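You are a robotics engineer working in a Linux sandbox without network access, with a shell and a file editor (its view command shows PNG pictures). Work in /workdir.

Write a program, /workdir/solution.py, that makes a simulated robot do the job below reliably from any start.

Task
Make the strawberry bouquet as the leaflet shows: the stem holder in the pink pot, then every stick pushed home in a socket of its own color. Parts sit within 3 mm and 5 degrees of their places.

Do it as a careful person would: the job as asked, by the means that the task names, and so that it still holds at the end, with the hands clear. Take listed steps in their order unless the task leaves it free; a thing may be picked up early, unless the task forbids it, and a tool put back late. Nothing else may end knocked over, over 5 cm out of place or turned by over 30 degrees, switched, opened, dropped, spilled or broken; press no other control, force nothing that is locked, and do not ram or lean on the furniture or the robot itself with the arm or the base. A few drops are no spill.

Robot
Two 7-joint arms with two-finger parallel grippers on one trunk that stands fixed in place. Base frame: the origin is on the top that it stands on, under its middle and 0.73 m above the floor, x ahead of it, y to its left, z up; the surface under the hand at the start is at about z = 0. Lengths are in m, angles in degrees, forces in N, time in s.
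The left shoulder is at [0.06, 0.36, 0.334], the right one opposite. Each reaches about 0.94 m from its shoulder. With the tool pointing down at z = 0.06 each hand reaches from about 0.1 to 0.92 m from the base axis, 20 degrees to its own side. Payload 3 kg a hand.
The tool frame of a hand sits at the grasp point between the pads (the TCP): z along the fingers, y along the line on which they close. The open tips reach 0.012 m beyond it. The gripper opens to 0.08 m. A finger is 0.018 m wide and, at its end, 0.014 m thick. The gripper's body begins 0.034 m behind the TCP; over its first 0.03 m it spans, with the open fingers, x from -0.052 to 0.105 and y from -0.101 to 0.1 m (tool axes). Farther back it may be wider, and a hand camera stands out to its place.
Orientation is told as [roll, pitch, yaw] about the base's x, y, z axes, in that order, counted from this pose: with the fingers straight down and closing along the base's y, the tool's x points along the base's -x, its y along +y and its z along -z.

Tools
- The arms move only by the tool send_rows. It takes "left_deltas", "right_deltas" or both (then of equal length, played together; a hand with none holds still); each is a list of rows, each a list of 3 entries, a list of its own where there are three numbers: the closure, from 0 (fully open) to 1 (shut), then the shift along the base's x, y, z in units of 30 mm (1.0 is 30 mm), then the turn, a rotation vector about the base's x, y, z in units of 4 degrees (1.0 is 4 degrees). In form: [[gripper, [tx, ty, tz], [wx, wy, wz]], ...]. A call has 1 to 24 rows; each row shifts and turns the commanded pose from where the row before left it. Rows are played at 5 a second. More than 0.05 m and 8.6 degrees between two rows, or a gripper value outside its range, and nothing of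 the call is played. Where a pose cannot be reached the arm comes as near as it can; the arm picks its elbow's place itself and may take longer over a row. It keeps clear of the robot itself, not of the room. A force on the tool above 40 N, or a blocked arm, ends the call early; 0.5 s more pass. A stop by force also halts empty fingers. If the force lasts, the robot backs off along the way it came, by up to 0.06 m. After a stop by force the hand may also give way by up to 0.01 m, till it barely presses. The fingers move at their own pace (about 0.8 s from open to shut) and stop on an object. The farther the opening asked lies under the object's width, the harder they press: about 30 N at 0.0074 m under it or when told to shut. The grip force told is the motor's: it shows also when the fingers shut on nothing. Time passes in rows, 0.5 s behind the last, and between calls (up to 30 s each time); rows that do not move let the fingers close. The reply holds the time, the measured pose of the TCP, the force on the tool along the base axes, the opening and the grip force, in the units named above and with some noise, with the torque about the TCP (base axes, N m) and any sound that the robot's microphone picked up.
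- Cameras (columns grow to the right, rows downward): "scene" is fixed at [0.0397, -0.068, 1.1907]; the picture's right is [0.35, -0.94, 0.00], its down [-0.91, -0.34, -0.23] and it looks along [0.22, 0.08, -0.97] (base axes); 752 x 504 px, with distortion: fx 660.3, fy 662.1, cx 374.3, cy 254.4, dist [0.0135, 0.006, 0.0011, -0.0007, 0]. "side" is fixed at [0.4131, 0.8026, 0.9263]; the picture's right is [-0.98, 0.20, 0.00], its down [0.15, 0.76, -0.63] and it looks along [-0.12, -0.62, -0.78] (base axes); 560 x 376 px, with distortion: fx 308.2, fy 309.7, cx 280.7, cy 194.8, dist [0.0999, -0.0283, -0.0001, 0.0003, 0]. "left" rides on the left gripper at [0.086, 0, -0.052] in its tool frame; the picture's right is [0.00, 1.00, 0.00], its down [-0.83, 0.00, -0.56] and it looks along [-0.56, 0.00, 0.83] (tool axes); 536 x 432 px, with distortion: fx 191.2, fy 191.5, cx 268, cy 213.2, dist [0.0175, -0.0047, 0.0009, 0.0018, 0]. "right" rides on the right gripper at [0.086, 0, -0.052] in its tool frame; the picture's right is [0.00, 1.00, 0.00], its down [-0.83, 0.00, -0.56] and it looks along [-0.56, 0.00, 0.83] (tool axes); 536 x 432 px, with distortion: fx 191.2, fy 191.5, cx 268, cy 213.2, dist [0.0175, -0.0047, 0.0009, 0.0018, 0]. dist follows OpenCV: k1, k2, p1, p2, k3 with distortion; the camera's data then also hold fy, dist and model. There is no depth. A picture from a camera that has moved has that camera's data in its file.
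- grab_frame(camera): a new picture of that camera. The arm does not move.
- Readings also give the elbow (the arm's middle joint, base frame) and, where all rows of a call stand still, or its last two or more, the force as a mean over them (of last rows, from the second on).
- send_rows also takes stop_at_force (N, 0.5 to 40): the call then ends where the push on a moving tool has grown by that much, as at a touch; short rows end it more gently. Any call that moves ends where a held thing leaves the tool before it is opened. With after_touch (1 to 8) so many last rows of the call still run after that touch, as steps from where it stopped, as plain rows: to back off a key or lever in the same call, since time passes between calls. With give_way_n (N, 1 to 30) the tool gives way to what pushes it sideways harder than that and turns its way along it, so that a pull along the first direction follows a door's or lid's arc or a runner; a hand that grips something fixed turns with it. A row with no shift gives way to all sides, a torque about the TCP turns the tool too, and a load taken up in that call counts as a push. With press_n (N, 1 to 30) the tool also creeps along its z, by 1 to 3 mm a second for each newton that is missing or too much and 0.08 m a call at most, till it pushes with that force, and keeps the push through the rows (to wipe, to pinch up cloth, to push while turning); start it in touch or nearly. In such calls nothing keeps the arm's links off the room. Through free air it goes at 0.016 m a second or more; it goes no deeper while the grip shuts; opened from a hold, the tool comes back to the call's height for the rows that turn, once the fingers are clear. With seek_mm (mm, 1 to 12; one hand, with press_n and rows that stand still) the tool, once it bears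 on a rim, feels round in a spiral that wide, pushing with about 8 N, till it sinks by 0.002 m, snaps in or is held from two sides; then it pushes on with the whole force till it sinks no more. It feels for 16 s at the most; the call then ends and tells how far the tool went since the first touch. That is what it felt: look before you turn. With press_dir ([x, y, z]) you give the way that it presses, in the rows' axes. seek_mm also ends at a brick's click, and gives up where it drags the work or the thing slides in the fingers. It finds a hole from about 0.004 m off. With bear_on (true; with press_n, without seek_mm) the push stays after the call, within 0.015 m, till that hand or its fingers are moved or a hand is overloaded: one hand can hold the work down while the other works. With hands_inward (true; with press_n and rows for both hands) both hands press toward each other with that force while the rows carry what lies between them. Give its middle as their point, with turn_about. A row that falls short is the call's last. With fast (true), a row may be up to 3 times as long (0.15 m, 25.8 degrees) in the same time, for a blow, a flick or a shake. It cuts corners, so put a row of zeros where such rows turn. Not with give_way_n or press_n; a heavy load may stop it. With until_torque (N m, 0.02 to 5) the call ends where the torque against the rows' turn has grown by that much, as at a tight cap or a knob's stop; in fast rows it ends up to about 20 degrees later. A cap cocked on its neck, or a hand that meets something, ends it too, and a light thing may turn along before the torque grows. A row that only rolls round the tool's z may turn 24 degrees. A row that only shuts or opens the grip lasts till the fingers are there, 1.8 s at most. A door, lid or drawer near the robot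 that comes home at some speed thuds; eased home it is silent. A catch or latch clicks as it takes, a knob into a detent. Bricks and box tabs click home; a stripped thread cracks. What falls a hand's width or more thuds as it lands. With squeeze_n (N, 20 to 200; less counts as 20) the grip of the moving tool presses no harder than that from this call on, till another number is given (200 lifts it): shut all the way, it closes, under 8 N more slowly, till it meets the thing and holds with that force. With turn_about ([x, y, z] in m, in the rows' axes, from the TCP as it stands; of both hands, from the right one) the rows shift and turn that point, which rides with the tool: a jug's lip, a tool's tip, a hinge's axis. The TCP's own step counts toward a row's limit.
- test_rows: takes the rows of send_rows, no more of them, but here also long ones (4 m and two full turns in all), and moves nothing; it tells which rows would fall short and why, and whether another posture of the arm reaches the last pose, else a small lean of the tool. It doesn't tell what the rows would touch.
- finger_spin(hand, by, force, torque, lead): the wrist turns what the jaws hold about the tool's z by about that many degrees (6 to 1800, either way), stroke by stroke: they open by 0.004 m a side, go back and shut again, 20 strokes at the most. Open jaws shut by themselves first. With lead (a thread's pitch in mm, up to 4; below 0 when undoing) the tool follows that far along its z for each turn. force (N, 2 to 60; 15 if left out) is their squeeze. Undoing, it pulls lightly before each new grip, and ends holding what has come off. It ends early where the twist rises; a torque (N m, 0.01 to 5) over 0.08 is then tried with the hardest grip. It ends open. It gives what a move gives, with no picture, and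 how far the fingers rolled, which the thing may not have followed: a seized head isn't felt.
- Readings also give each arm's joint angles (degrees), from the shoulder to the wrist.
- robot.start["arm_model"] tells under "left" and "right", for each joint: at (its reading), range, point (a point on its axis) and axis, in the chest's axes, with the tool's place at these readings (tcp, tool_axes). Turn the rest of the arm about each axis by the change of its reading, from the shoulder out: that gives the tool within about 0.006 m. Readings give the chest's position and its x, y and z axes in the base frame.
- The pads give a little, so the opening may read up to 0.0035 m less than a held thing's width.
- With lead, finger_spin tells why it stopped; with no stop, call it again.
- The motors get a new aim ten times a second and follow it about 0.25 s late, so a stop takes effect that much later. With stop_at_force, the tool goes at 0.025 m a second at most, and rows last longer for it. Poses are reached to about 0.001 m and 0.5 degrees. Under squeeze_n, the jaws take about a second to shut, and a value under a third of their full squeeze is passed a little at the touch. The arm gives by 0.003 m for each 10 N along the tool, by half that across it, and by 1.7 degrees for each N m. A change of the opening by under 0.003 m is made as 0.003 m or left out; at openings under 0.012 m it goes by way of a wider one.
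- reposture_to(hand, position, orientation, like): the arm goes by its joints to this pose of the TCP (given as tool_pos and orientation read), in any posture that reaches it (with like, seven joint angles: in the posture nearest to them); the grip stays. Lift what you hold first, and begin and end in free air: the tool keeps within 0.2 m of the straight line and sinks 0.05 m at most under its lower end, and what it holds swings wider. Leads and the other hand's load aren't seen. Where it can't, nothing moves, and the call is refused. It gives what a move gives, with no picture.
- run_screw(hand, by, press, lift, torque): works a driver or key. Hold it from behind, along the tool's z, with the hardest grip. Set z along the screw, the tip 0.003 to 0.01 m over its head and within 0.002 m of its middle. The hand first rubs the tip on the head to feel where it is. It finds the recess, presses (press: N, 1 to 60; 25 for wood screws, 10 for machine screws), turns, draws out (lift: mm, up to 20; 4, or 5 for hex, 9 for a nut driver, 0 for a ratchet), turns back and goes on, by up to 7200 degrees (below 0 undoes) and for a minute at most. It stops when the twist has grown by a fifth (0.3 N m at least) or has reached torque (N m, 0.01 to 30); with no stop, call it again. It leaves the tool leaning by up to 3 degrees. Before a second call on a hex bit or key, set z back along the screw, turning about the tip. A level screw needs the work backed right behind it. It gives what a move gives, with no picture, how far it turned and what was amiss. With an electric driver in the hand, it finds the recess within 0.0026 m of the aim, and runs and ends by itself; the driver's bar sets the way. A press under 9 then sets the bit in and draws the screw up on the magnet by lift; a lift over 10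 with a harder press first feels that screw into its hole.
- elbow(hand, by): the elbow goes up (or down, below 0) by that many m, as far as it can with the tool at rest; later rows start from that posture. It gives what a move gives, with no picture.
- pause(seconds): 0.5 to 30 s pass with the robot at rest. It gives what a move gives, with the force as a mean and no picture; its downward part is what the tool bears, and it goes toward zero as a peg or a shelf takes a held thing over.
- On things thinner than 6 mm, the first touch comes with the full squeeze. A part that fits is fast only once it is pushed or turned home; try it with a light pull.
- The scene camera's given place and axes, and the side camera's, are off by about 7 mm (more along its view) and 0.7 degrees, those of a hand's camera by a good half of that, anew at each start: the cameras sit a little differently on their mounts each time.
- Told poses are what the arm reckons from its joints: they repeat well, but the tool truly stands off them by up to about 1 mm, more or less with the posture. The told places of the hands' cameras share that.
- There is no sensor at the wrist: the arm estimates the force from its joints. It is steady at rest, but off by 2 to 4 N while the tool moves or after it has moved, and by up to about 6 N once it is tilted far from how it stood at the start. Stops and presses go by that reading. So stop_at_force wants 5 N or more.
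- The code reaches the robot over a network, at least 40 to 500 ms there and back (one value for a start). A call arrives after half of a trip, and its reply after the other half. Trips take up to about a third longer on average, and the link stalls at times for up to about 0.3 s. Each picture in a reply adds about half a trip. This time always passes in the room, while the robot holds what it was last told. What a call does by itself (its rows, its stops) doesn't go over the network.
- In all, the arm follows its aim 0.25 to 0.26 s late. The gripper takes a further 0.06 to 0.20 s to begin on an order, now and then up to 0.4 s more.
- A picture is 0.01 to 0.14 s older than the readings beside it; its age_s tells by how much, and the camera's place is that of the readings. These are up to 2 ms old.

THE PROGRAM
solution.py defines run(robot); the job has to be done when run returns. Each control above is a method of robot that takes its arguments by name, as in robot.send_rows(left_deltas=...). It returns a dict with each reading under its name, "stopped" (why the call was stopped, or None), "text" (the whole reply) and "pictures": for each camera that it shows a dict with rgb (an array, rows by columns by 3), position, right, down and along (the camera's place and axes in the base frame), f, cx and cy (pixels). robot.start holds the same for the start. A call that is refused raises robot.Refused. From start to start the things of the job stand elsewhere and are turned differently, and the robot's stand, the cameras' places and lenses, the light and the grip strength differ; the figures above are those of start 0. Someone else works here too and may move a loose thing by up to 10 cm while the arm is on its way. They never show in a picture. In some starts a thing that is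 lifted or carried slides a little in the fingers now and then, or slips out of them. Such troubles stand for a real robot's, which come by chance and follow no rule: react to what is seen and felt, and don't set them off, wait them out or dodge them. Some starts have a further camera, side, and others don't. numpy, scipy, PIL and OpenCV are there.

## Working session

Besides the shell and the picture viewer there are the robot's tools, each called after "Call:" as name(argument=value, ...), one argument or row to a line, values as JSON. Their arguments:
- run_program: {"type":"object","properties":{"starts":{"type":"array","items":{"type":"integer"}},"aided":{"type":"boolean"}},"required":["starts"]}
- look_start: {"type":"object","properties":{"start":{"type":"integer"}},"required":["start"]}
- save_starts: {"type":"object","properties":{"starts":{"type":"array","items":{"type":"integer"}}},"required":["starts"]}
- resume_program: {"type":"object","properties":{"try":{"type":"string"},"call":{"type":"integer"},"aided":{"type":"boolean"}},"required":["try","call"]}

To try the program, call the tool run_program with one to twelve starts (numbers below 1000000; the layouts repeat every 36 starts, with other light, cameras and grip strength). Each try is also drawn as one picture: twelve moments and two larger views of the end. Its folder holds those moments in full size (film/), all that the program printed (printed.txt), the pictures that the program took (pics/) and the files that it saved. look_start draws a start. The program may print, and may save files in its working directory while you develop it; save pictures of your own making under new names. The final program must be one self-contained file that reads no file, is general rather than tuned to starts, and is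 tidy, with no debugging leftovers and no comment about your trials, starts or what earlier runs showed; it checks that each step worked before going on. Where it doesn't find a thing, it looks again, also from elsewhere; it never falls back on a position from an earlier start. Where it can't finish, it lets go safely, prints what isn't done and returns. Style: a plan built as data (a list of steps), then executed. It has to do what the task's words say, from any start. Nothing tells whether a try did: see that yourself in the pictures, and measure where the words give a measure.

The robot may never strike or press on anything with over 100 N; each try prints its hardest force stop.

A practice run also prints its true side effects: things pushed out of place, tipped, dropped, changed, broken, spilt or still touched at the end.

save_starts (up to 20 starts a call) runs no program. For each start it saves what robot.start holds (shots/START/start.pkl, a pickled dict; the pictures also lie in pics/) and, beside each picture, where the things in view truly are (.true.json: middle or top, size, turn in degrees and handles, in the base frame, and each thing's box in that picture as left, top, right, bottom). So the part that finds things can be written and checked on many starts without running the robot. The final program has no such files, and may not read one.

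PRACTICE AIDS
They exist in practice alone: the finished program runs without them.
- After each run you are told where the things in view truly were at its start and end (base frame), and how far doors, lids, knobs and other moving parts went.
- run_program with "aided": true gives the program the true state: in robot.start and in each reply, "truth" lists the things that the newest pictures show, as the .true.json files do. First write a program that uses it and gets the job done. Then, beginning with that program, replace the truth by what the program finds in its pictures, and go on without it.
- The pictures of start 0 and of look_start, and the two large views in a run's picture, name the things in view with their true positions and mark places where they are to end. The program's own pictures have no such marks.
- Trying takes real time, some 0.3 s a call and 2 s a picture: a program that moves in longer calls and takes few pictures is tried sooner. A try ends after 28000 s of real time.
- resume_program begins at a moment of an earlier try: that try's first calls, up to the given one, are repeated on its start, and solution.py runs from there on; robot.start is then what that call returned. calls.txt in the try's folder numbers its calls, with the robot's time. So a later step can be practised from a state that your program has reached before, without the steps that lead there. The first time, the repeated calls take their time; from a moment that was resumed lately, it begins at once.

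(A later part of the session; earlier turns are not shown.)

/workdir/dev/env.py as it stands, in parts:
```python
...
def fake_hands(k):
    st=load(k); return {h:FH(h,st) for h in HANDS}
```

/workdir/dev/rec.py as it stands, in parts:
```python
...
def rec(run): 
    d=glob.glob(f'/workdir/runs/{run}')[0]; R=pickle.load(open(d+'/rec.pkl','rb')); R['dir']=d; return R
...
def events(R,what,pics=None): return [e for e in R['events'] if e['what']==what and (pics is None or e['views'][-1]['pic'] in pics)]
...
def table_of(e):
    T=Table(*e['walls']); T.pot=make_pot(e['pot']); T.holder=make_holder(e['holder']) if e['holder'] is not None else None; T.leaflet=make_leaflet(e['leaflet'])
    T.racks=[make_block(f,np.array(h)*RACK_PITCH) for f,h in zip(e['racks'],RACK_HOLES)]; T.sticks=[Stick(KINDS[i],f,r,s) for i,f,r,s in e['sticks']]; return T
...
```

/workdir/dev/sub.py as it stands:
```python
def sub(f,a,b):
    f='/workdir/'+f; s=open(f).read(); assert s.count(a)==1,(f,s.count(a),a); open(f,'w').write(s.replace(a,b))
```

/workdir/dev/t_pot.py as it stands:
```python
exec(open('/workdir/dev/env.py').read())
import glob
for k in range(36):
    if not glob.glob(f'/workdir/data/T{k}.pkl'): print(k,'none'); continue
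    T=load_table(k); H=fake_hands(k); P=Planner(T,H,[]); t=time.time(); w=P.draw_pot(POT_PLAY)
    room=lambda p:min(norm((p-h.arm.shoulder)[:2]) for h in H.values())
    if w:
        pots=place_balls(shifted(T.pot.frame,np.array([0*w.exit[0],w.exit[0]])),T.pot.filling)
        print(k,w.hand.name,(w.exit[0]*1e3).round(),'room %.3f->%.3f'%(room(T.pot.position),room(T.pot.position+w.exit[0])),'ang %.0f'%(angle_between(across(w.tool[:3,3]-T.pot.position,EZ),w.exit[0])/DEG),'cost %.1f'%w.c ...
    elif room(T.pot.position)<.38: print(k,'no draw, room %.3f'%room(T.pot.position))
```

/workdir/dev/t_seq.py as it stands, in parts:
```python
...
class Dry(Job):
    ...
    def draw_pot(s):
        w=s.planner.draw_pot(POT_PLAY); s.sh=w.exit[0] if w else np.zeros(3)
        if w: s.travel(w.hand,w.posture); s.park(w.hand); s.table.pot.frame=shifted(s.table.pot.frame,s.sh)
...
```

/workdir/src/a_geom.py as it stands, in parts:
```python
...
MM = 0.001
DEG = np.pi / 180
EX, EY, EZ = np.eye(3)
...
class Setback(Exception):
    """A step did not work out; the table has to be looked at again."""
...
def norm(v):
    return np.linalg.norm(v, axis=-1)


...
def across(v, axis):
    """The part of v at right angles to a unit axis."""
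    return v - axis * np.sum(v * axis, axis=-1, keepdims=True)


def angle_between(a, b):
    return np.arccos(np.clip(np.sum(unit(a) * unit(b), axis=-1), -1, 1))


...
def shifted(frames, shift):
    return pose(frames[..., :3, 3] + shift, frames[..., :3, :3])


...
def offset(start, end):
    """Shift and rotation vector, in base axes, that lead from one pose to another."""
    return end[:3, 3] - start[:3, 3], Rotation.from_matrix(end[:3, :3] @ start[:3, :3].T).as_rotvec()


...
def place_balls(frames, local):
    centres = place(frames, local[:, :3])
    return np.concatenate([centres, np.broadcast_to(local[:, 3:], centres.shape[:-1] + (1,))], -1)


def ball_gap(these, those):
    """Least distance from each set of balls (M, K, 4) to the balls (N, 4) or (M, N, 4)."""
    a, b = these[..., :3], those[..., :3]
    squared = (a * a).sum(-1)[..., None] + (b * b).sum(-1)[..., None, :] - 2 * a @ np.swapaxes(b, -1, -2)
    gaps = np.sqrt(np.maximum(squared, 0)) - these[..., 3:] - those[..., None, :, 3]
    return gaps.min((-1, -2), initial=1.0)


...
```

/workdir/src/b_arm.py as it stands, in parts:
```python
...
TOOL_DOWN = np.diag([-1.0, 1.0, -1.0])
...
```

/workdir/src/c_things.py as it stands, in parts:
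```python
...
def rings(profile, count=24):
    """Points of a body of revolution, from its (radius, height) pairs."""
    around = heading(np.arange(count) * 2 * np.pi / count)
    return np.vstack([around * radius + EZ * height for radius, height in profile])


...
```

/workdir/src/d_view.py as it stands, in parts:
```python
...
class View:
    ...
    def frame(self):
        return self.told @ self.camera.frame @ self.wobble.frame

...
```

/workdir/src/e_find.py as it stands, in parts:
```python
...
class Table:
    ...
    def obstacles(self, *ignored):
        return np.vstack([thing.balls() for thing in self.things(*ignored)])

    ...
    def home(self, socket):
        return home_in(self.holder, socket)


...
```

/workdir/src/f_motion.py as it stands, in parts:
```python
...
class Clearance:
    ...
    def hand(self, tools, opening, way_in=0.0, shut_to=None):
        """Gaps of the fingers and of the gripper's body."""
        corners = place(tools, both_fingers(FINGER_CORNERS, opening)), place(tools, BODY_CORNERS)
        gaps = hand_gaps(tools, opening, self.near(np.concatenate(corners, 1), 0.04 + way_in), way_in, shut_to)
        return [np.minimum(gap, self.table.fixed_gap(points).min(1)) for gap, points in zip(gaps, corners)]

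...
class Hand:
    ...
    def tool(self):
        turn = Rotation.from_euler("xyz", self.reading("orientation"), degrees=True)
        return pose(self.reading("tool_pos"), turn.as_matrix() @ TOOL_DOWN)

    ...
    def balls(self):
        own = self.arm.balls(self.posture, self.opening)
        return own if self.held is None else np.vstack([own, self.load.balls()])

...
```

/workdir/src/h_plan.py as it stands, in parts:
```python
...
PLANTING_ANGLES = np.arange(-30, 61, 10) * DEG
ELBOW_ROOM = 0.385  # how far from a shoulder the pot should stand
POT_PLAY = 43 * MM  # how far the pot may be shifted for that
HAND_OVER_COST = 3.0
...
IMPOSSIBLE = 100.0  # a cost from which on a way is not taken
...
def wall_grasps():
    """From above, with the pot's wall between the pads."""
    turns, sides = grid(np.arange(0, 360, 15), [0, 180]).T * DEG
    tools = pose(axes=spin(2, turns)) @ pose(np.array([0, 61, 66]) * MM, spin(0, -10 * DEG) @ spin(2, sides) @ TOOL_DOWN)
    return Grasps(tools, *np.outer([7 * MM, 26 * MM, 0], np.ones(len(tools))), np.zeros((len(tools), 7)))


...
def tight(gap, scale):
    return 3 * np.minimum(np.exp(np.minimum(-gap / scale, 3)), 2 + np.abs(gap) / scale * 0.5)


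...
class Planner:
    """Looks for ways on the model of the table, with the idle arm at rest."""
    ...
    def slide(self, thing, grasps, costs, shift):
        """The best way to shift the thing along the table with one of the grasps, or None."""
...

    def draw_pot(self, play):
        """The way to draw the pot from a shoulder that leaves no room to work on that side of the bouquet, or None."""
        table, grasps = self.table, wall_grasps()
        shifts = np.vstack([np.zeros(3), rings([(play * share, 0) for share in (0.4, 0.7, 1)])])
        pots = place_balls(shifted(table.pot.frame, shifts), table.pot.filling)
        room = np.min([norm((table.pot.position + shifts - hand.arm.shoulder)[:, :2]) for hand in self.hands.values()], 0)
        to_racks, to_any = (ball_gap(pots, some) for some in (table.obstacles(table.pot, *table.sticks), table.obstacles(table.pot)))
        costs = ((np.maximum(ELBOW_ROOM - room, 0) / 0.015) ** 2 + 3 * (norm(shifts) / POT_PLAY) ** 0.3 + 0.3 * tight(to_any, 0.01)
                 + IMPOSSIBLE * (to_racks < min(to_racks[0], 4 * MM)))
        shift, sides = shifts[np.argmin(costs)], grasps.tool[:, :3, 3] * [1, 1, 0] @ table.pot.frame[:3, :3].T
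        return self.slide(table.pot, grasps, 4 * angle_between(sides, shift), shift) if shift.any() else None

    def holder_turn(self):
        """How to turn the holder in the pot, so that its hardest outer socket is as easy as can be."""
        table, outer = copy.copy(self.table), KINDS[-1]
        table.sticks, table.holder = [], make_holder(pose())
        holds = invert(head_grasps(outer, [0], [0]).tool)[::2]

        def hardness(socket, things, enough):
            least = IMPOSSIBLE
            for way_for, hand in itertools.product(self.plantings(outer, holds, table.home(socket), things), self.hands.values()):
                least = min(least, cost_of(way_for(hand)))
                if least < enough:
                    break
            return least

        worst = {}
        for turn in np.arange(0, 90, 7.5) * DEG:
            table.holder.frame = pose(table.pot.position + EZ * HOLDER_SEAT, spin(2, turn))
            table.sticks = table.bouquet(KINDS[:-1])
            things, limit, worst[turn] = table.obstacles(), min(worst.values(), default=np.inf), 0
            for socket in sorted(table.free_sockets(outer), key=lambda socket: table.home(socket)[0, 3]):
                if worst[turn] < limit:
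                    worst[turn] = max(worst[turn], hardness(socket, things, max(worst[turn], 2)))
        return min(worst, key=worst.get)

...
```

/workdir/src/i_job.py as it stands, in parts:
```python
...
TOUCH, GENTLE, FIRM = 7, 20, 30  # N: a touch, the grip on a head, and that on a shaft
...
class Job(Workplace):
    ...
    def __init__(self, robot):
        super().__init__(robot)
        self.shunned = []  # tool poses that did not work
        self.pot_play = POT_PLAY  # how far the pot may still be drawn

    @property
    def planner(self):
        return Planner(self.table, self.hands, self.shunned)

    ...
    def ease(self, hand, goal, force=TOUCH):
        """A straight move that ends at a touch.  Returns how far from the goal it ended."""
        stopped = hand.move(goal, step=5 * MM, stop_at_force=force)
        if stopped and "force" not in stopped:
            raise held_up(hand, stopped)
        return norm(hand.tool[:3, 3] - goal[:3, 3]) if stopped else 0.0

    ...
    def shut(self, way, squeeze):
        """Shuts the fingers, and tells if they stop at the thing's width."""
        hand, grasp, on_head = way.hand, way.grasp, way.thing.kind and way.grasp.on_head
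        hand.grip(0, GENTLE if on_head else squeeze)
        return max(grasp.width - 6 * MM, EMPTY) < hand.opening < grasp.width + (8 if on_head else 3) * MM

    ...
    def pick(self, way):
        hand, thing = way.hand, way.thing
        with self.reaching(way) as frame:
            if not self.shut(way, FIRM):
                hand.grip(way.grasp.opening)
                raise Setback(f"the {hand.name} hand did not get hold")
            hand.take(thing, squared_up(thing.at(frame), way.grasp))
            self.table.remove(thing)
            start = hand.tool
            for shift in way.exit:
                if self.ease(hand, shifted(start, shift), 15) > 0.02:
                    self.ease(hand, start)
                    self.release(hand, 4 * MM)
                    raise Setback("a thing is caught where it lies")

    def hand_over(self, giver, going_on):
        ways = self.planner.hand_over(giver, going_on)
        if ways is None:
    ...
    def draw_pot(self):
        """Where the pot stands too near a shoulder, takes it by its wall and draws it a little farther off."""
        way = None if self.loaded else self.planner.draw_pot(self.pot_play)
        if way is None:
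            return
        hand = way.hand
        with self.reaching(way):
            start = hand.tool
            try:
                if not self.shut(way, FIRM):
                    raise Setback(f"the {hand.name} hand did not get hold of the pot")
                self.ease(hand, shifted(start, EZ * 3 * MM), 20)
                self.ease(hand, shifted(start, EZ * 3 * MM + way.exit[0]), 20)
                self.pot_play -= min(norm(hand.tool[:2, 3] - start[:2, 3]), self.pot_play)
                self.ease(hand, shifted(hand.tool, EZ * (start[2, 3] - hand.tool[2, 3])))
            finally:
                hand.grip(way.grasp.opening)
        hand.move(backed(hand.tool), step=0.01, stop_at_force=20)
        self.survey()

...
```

```bash
cd /workdir && python3 - <<'E'
exec(open('dev/sub.py').read())
s=open('src/h_plan.py').read()
a=s.index('    def draw_pot(self, play):'); b=s.index('    def holder_turn(self):')
s=s[:a]+'''    def draw_pot(self, places):
        """The way to draw the pot to where there is more room to work round it, near one of the places; or None."""
        pot, grasps, around = self.table.pot, wall_grasps(), rings([(POT_PLAY * share, 0) for share in (0.4, 0.7, 1)])
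        goals = np.vstack([pot.position] + [spot + around for spot in places]) * [1, 1, 0]
        shifts = goals - goals[0]
        on_the_way = [place_balls(shifted(pot.frame, shifts * share), pot.filling) for share in (0.25, 0.5, 0.75, 1)]
        to_fixed, to_any = (np.min([ball_gap(pots, some) for pots in on_the_way], 0)
                            for some in (self.table.obstacles(pot, *self.table.sticks), self.table.obstacles(pot)))
        lack = np.max([*(ELBOW_ROOM - norm((goals - hand.arm.shoulder)[:, :2]) for hand in self.hands.values()),
                       POLE_ROOM - norm(goals), LEAFLET_ROOM - ball_gap(on_the_way[-1], self.table.leaflet.balls())], 0)
        costs = ((np.maximum(lack, 0) / 0.015) ** 2 + 3 * (norm(shifts) / POT_PLAY) ** 0.3 + 0.3 * tight(to_any, 0.01)
                 + IMPOSSIBLE * (to_fixed < min(to_fixed[0], 4 * MM)))
        sides = across((pot.frame @ grasps.tool)[:, :3, 3] - pot.position, EZ)
        better = shifts[np.argsort(costs)[:(costs < costs[0]).sum()]]
        return next(filter(None, (self.slide(pot, grasps, 4 * angle_between(sides, shift), shift) for shift in better)), None)

'''+s[b:]
open('src/h_plan.py','w').write(s)
sub('src/h_plan.py','''ELBOW_ROOM = 0.385  # how far from a shoulder the pot should stand
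''','''ELBOW_ROOM, POLE_ROOM, LEAFLET_ROOM = 0.385, 0.255, 0.07  # how far from a shoulder, and so on, the pot should stand
''')
sub('src/i_job.py','''        self.pot_play = POT_PLAY  # how far the pot may still be drawn
''','''        self.pot_places = []  # where the pot stood at first, and where someone else has put it since
''')
sub('src/i_job.py','''        """Where the pot stands too near a shoulder, takes it by its wall and draws it a little farther off."""
        way = None if self.loaded else self.planner.draw_pot(self.pot_play)
''','''        """Where the arms have no room to work round the pot, takes it by its wall and draws it a little aside."""
        if all(norm(self.table.pot.position - spot) > POT_PLAY + 6 * MM for spot in self.pot_places):
            self.pot_places.append(self.table.pot.position)
        way = None if self.loaded else self.planner.draw_pot(self.pot_places)
''')
sub('src/i_job.py','''            start = hand.tool
            try:
                if not self.shut(way, FIRM):
                    raise Setback(f"the {hand.name} hand did not get hold of the pot")
                self.ease(hand, shifted(start, EZ * 3 * MM), 20)
                self.ease(hand, shifted(start, EZ * 3 * MM + way.exit[0]), 20)
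                self.pot_play -= min(norm(hand.tool[:2, 3] - start[:2, 3]), self.pot_play)
                self.ease(hand, shifted(hand.tool, EZ * (start[2, 3] - hand.tool[2, 3])))
''','''            try:
                if not self.shut(way, FIRM):
                    raise Setback(f"the {hand.name} hand did not get hold of the pot")
                for shift in (EZ * 3 * MM, way.exit[0], -EZ * 3 * MM):
                    self.ease(hand, shifted(hand.tool, shift), 20)
''')
sub('dev/t_seq.py','s.planner.draw_pot(POT_PLAY)','s.planner.draw_pot([s.table.pot.position])')
sub('dev/t_pot.py','P.draw_pot(POT_PLAY)','P.draw_pot([T.pot.position])')
E
bash build.sh dev/hook.py; python3 dev/t_pot.py; python3 - <<'E'
exec(open('dev/rec.py').read())
R=rec('032_start28'); S=events(R,'survey'); T=table_of(S[1]); P=Planner(T,fake_hands(28),[]); w=P.draw_pot([table_of(S[0]).pot.position,T.pot.position]); print(w.exit,w.cost,T.pot.position+w.exit[0])
E
```

```text
2628 solution.py
2 right [30. 30.  0.] room 0.319->0.362 ang 1 cost 0.2 gap [44. 15.] 2.2s
5 right [37. 21.  0.] room 0.335->0.378 ang 0 cost 0.9 gap [19. 20.] 2.5s
8 left [29. -8.  0.] room 0.355->0.380 ang 0 cost 0.1 gap [29. 21.] 2.4s
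9 left [ 22. -37.   0.] room 0.318->0.361 ang 1 cost 0.4 gap [29. -1.] 2.0s
10 right [ 8. 29.  0.] room 0.357->0.385 ang 0 cost 0.6 gap [ 2. 11.] 1.8s
11 no draw, room 0.372
21 no draw, room 0.374
22 no draw, room 0.366
23 right [37. 21.  0.] room 0.329->0.371 ang 3 cost 0.3 gap [27. 27.] 2.0s
25 right [37. 22.  0.] room 0.340->0.382 ang 0 cost 0.2 gap [35. 20.] 2.0s
28 right [30. 30.  0.] room 0.311->0.354 ang 1 cost 0.1 gap [16. 38.] 2.0s
33 no draw, room 0.378
34 no draw, room 0.369
[array([0.129, 0.013, 0.   ])] 0.6600630986126853 [ 0.303 -0.103 -0.   ]
```

```bash
cd /workdir; for s in 97 68 69 70 71 108 110 113; do echo "== $s: $(grep -c 'SURVEY' runs/031_start$s/log.txt) surveys; slid $(grep -c 'has slid' runs/031_start$s/log.txt); regrip $(grep -c REGRIP runs/031_start$s/log.txt)"; grep -n "Setback\|Another\|BUG\|DRAG" runs/031_start$s/log.txt | grep -v "has slid\|no socket for" | cut -c1-175 | sed 's/Another way is needed/D/' ; done; grep -h "stands#.*roll" runs/031*/log.txt | awk '{print $(NF)}' | tr '\n' ' '
```

```text
== 97: 3 surveys; slid 2; regrip 4
10:D: something is in the way of setting down.
16:111 DRAG left gold [.227,-.226,.015] by [-.04,-.003,.0] z [.0,.0,-1.0] cost 6.3 call 65
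53:D: the left hand was held up (refused: out of reach).
196:D: the right hand was held up (refused: it found no way there; nothing moved).
== 68: 3 surveys; slid 1; regrip 2
146:Setback: the left hand was held up (the arm took another posture).
151:D: the left hand was held up (refused: it found no way there; nothing moved).
186:D: the left hand has no clear way.
231:D: the left hand has no clear way.
234:D: the left hand has no clear way.
237:D: the left hand has no clear way.
== 69: 2 surveys; slid 4; regrip 2
192:D: the right hand has no clear way.
196:D: the right hand was held up (refused: it found no way there; nothing moved).
231:D: the right hand was held up (refused: it found no way there; nothing moved).
== 70: 2 surveys; slid 12; regrip 0
72:D: the right hand was held up (refused: it found no way there; nothing moved).
131:D: the stick does not find its socket.
152:D: the stick does not find its socket.
== 71: 2 surveys; slid 3; regrip 1
== 108: 2 surveys; slid 9; regrip 0
130:D: the left hand was held up (refused: it found no way there; nothing moved).
309:D: the right hand was held up (refused: it found no way there; nothing moved).
313:D: the right hand was held up (refused: it found no way there; nothing moved).
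317:D: the right hand was held up (refused: it found no way there; nothing moved).
== 110: 26 surveys; slid 3; regrip 2
61:Setback: the stick is not seen standing in its socket.
83:D: the left hand was held up (refused: out of reach).
86:D: the left hand was held up (refused: out of reach).
105:Setback: the stick is not seen standing in its socket.
223:Setback: the left hand has lost its load.
== 113: 7 surveys; slid 8; regrip 0
10:D: something is in the way of setting down.
13:Setback: the pot has moved.
93:446 DRAG left white [.224,-.322,.016] by [-.091,.078,.0] z [-.3,-.17,-.94] cost 9.4 call 222
169:835 DRAG right red [.395,-.218,.007] by [.022,-.034,.0] z [-.24,.24,-.94] cost 13.1 call 408
213:Setback: the right hand was held up (stopped in row 4 (right hand): the arm was blocked (arm near the robot's body); the commanded pose is now the measured one).
278:D: the left hand was held up (refused: it found no way there; nothing moved).
310:Setback: the left hand has lost its load.
-0.8 1.4 -1.7 0.7 -0.1 3.6 3.5 3.2 0.5 -0.5 0.4 0.4 -0.3 -1.4 0.2 -0.1 1.2 3.0 5.8 6.0 -0.8 -1.6 -3.5 0.1 0.2 1.3 0.5 0.2 -1.5 -0.9 -0.1 0.2 -0.3 2.6 1.2 -0.3 2.4 -0.6 -2.7 0.4 -5.2 -2.7 -3.5 
```

```bash
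cd /workdir && grep -n "stands#.*roll\|REGRIP" runs/031_start{97,68,69,110}/log.txt | cut -d/ -f2- | sed 's/log.txt//' | tr -s ' ' | cut -c1-120; cat dev/drift.py
```

```text
031_start97/:120:570 stands#70 True ev 0.80 [.81,.76,.93] lean 2.2 roll -0.3 
031_start97/:134:605 stands#75 True ev 0.79 [.9,.57,.92] lean 2.4 roll 2.4 
031_start97/:135:610 REGRIP 11.5
031_start97/:136:615 stands#76 True ev 0.80 [.92,.58,.92] lean 0.6 roll -0.6 
031_start97/:155:657 stands#82 True ev 0.55 [.58,.5,.85] lean 2.0 roll -2.7 
031_start97/:156:662 REGRIP 11.5
031_start97/:157:667 stands#83 True ev 0.57 [.6,.5,.86] lean 0.5 roll 0.4 
031_start97/:175:731 stands#90 True ev 0.65 [.73,.5,.87] lean 1.8 roll -5.2 
031_start97/:176:737 REGRIP 11.5
031_start97/:177:742 stands#91 True ev 0.68 [.77,.5,.88] lean 0.3 roll -2.7 
031_start97/:178:747 REGRIP 11.5
031_start97/:179:752 stands#92 True ev 0.66 [.73,.5,.89] lean 0.0 roll -3.5 
031_start68/:109:431 stands#54 True ev 0.84 [.84,.82,.92] lean 2.6 roll 0.2 
031_start68/:123:466 stands#59 True ev 0.79 [.91,.55,.77] lean 2.0 roll -0.1 
031_start68/:137:500 stands#64 True ev 0.78 [.85,.65,.89] lean 2.4 roll 1.2 
031_start68/:162:660 stands#86 True ev 0.72 [.73,.71,.83] lean 2.6 roll 3.0 
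031_start68/:163:666 REGRIP 11.5
031_start68/:164:671 stands#87 True ev 0.70 [.69,.72,.83] lean 0.7 roll 5.8 
031_start68/:165:677 REGRIP 11.5
031_start68/:166:682 stands#88 True ev 0.68 [.68,.7,.83] lean 0.1 roll 6.0 
031_start69/:110:354 stands#55 True ev 0.74 [.73,.75,.87] lean 2.4 roll -0.8 
031_start69/:128:415 stands#62 True ev 0.72 [.76,.63,.89] lean 2.8 roll -1.6 
031_start69/:129:421 REGRIP 11.5
031_start69/:130:425 stands#63 True ev 0.63 [.65,.58,.91] lean 0.8 roll -3.5 
031_start69/:131:430 REGRIP 11.5
031_start69/:132:435 stands#64 True ev 0.67 [.69,.64,.92] lean 0.5 roll 0.1 
031_start69/:151:494 stands#71 True ev 0.65 [.73,.5,.89] lean 2.0 roll 0.2 
031_start69/:172:576 stands#79 True ev 0.65 [.68,.6,.9] lean 2.3 roll 1.3 
031_start110/:120:593 stands#98 True ev 0.68 [.79,.46,.88] lean 2.2 roll -0.1 
031_start110/:134:633 stands#103 True ev 0.61 [.67,.5,.85] lean 1.7 roll 3.6 
031_start110/:135:638 REGRIP 11.5
031_start110/:136:643 stands#104 True ev 0.64 [.71,.5,.83] lean 0.2 roll 3.5 
031_start110/:137:648 REGRIP 11.5
031_start110/:138:653 stands#105 True ev 0.60 [.66,.5,.84] lean 0.2 roll 3.2 
031_start110/:152:690 stands#110 True ev 0.52 [.51,.53,.92] lean 2.0 roll 0.5 
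031_start110/:170:749 stands#117 True ev 0.74 [.83,.55,.91] lean 2.4 roll -0.5 
import pickle,numpy as np,glob,sys
for d in sorted(sum([glob.glob(f'runs/{a}*/rec.pkl') for a in sys.argv[1:]],[])):
    R=pickle.load(open(d,'rb')); H=[]; l=None
    for i,(c,kw,r) in enumerate(R['calls']):
        hol=[x for x in r.get('truth',[]) if x['name']=='stem holder']
        if hol: hz=hol[0]
        for x in r.get('truth',[]):
            if x['name'].startswith('choc') and abs(x['centre'][2]-.129)<.002:
                t=[v for k,v in x.items() if 'turn' in k or 'yaw' in k][0]; th=[v for k,v in hz.items() if 'turn' in k or 'yaw' in k][0]
                v=(round((t-th+45)%90-45,1),x['tilt'])
                if v!=l: H.append((i+1,)+v); l=v
    print(d.split('/')[1],H)
```

```bash
cd /workdir && cat > dev/rolls.py <<'E'
exec(open('dev/rec.py').read())
import re
for d in sorted(sum([glob.glob(f'runs/{a}*/rec.pkl') for a in sys.argv[1:]],[])):
    run=d.split('/')[1]; R=rec(run); T=table_of(events(R,'survey')[-1])
    roll=lambda s,f:round((offset(T.home(s),f)[1]@T.home(s)[:3,2]/DEG+90)%180-90,1)
    out={s.socket:[roll(s.socket,s.frame),round(angle_between(s.axis,T.home(s.socket)[:3,2])/DEG,1),'seen'] for s in T.sticks if s.kind.flat and s.socket is not None}
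    for e in events(R,'find'):
        a=e['after']
        if a['name']=='red' and a['socket'] in out:
            # tool at the last shut or touch before this picture
            n=[i for i,c in enumerate(R['calls']) if c[0]=='grab_frame'][e['views'][-1]['pic']-1]
            c=next(c for c in R['calls'][:n][::-1] if c[0]=='send_rows' and 'squeeze_n' in c[1]); h='left' if 'left_deltas' in c[1] else 'right'
            Rm=Rotation.from_euler('xyz',c[2][h+'_orientation'],degrees=True).as_matrix()@TOOL_DOWN
            H=T.home(a['socket']); y=H[:3,:3].T@Rm[:,1]
            out[a['socket']]+=['%.1f/t%.1f'%(roll(a['socket'],a['frame']),(np.degrees(np.arctan2(-y[0],y[1]))+90)%180-90)]
    print(run,'holder %.1f'%(np.degrees(np.arctan2(T.holder.frame[1,0],T.holder.frame[0,0]))%90))
    for k,v in sorted(out.items()): print('   ',k,T.home(k)[:2,3].round(2),*v)
E
python3 dev/rolls.py 031
```

```text
031_start108 holder 75.3
    5 [ 0.34 -0.04] -1.4 2.8 seen 0.8/t-0.8
    6 [0.28 0.05] -2.6 3.1 seen -2.4/t-0.7
    7 [ 0.18 -0.  ] 0.3 3.0 seen 0.1/t-0.4
    8 [ 0.24 -0.1 ] -1.7 3.2 seen -1.4/t-0.5
031_start110 holder 46.4
    5 [ 0.34 -0.19] -2.1 3.2 seen -0.7/t-0.1
    6 [ 0.34 -0.08] -0.6 3.7 seen -0.2/t-0.3
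    7 [ 0.23 -0.08] -0.9 2.6 seen 3.4/t-0.0 3.3/t-1.1 3.1/t-1.2
    8 [ 0.23 -0.19] 1.7 2.2 seen 0.4/t-0.2
031_start113 holder 36.9
    5 [ 0.4 -0.1] 2.2 2.9 seen -0.7/t-0.5
    6 [ 0.29 -0.08] -1.2 2.9 seen -0.1/t-0.3
    7 [ 0.27 -0.19] 0.1 2.3 seen -0.1/t-0.6
    8 [ 0.38 -0.21] -1.9 3.1 seen -1.3/t-0.1
031_start68 holder 6.5
    5 [ 0.41 -0.02] 1.0 2.6 seen 0.3/t0.6
    6 [0.32 0.05] 0.7 3.0 seen 15.2/t0.5 3.5/t0.6 6.3/t-0.2 6.6/t0.2
    7 [ 0.25 -0.04] 1.0 2.7 seen 15.9/t0.8
    8 [ 0.34 -0.11] -1.2 2.1 seen
031_start69 holder 82.1
    5 [ 0.33 -0.04] -2.9 2.7 seen -89.0/t-80.8 88.8/t-79.1 -87.6/t-78.5
    6 [0.26 0.05] -1.9 3.1 seen -82.0/t-81.0
    7 [ 0.17 -0.02] -0.4 2.9 seen -80.8/t-80.8
    8 [ 0.24 -0.11] -0.8 2.7 seen -87.7/t-80.5
031_start70 holder 0.7
    5 [ 0.35 -0.05] -0.6 2.9 seen -82.6/t-81.4
    6 [0.27 0.03] -1.7 2.8 seen -88.2/t-81.9
    7 [ 0.19 -0.05] -2.9 2.7 seen -89.6/t-81.7
    8 [ 0.27 -0.13] 0.7 2.7 seen -83.8/t-81.6
031_start71 holder 7.3
    5 [ 0.35 -0.  ] 2.3 2.8 seen -89.6/t81.8 89.0/t80.4
    6 [0.26 0.07] 1.0 2.8 seen 88.1/t81.7
    7 [ 0.2  -0.02] 1.3 2.8 seen 88.0/t81.4
    8 [ 0.28 -0.09] 1.8 2.8 seen 82.4/t81.9
031_start97 holder 45.0
    5 [ 0.36 -0.18] -1.9 3.1 seen 2.7/t0.6 -0.3/t-0.4
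    6 [ 0.36 -0.07] -1.0 3.1 seen -2.3/t0.4 0.7/t0.0
    7 [ 0.25 -0.07] -0.7 2.7 seen -4.8/t-0.0 -2.4/t0.9 -3.1/t0.4
    8 [ 0.25 -0.18] -0.7 2.7 seen 0.1/t0.0
```

```bash
cd /workdir && sed -n '52,64p;97,107p;216,226p' runs/031_start110/log.txt | cut -c1-150; echo; sed -n '205,216p;303,313p' runs/031_start113/log.txt | cut -c1-150; echo; sed -n '140,153p' runs/031_start68/log.txt | cut -c1-150
```

```text
289     hold#47 was 0.24 ev 0.29 [.22,.42,.73] dtip [0.2,0.4,0.3] 
289     see#47 pot  ev 0.81 [] d [-1.2,-0.7,-0.1] 0deg 
289     see#47 holder  ev 0.48 [] d [0.1,-0.1,0.2] 0deg 
292     hold#48 was 0.22 ev 0.28 [.25,.35,.72] dtip [0.5,0.8,0.2] 
292     see#48 pot  ev 0.77 [] d [-1.2,-0.6,0.0] 0deg 
292     see#48 holder  ev 0.50 [] d [-0.1,0.1,0.4] 0deg 
292     off [0.6,0.0,5.1] ang 0.3
295     touch short 6.9
300     stands#49 False ev 0.25 [.19,.37,.84] lean 3.8  
Setback: the stick is not seen standing in its socket.
349 SURVEY pics 50-63 sticks 17 loose 9 planted 3 seated True
349   PICK right white [.399,-.266,.015] set [32,69,-168,10,4,3,7] cost 7.9 exit 2 call 216
364     see#64 white  ev 0.69 [.59,.89,.78] d [0.4,0.3,-0.2] 0deg 
489     see#77 pot  ev 0.64 [] d [-0.5,0.3,0.0] 0deg 
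489     see#77 holder  ev 0.48 [] d [0.5,0.7,0.7] 0deg 
492     hold#78 was 0.23 ev 0.25 [.2,.34,.54] dtip [1.0,-0.3,-0.2] 
492     see#78 pot  ev 0.76 [] d [-0.4,0.6,-0.3] 0deg 
492     see#78 holder  ev 0.48 [] d [0.0,0.2,0.4] 0deg 
492     off [0.8,1.1,5.5] ang 0.6
495     touch short 6.4
500     stands#79 False ev 0.25 [.11,.53,.48] lean 4.5  
Setback: the stick is not seen standing in its socket.
552 SURVEY pics 80-93 sticks 17 loose 7 planted 5 seated True
552   PICK left red [.389,-.387,.148] set [0,10,0,0,4,0,8] cost 0.8 exit 1 call 340
882     see#134 holder  ev 0.36 [] d [0.1,0.1,0.0] 0deg 
882     off [-0.1,0.4,4.8] ang 0.1
885     touch short 9.5
890     stands#135 True ev 0.55 [.57,.5,.84] lean 2.4  
890   PICK left pink [.386,.269,.016] set [40,90,150,0,2,0,9] cost 3.7 exit 2 call 527
898     see#136 pink  ev 0.62 [.52,.84,.5] d [-0.3,-1.3,-0.1] 0deg 
903     shut 2.5 of 4.0 grips 24.4 0.1
Setback: the left hand has lost its load.
958 SURVEY pics 137-150 sticks 17 loose 5 planted 12 seated True
958   PICK right pink [.443,.344,.018] set [0,40,165,0,4,0,8] cost 3.6 exit 1 call 579
974     see#151 pink  ev 0.83 [.82,.83,.85] d [-0.9,-1.6,0.4] 0deg 

1111     hold#131 was 0.28 ev 0.41 [.51,.21,.61] dtip [0.4,-0.2,0.1] 
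1111     see#131 pot  ev 0.61 [] d [0.1,1.6,0.1] 0deg 
1111     see#131 holder  ev 0.43 [] d [0.3,0.0,0.2] 0deg 
1113     hold#132 was 0.30 ev 0.43 [.44,.39,.6] dtip [-0.1,-0.6,0.1] 
1113     see#132 pot  ev 0.57 [] d [0.0,1.3,-0.1] 0deg 
1113     see#132 holder  ev 0.42 [] d [0.2,0.0,0.4] 0deg 
1113     off [0.0,-0.6,4.9] ang 0.5
1117    stop: stopped in row 4 (right hand): the arm was blocked (arm near the robot's body); the commanded pose is now the measured one
Setback: the right hand was held up (stopped in row 4 (right hand): the arm was blocked (arm near the robot's body); the commanded pose is now the mea
1194 SURVEY pics 133-146 sticks 16 loose 3 planted 9 seated True
1202     hold#147 was 0.10 ev 0.73 [.65,.89,.77] at [-1.6,1.1,3.8] tip [43.3,8.8,76.4]  dtip [0.2,6.4,-0.8] TIP
1202   INSERT right 14 cost 2.6 call 586
1500     see#178 holder  ev 0.30 [] d [-0.3,0.2,0.2] 0deg 
1500     off [0.2,-0.1,5.7] ang 0.3
1504     touch short 9.2
1510     stands#179 True ev 0.67 [.7,.61,.86] lean 3.6  
1510   PICK left pink [.491,.223,.016] set [40,90,165,0,2,0,9] cost 3.5 exit 1 call 727
1518     see#180 pink  ev 0.72 [.64,.87,.5] d [-0.6,0.4,-0.8] 1deg 
1524     shut 2.9 of 4.0 grips 22.6 0.1
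Setback: the left hand has lost its load.
1602 SURVEY pics 181-194 sticks 17 loose 2 planted 15 seated True
1602   PICK right pink [.465,.125,.016] set [0,60,225,0,4,0,5] cost 3.4 exit 1 call 778
1615     see#195 pink  ev 0.81 [.77,.88,.85] d [-0.3,-0.5,-0.1] 1deg 

513     shut 2.6 of 4.0 grips 0.0 28.8
529     see#66 red  ev 0.73 [.75,.7,.89] d [0.6,-0.5,1.0] 1deg 
529   TAKE left red [.411,.111,.398] set [0,40,180,0,4,0,8] cost 1.3 exit None call 270
537     shut 11.8 of 11.4 grips 17.9 18.2
549     hold#67 was 0.51 ev 0.56 [.55,.58,.8] at [1.9,0.2,5.6] tip [93.3,0.7,114.3]  dtip [0.0,0.7,0.0] TIP
549   INSERT left 8 cost 0.2 call 279
Setback: the left hand was held up (the arm took another posture).
616 SURVEY pics 68-81 sticks 16 loose 3 planted 8 seated True
624     hold#82 was 0.57 ev 0.63 [.5,.9,.78] at [1.9,0.9,5.4] tip [93.3,-0.1,114.1]  dtip [0.0,-0.8,-0.1] TIP
624   INSERT left 6 cost 0.8 call 327
636    stop: refused: it found no way there; nothing moved
Another way is needed: the left hand was held up (refused: it found no way there; nothing moved).
642     hold#83 was 0.38 ev 0.62 [.55,.76,.85] at [2.5,0.3,7.0] tip [93.2,-0.6,116.2]  dtip [-0.1,-0.5,2.1] TIP
642   INSERT left 6 cost 5.3 call 335
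```

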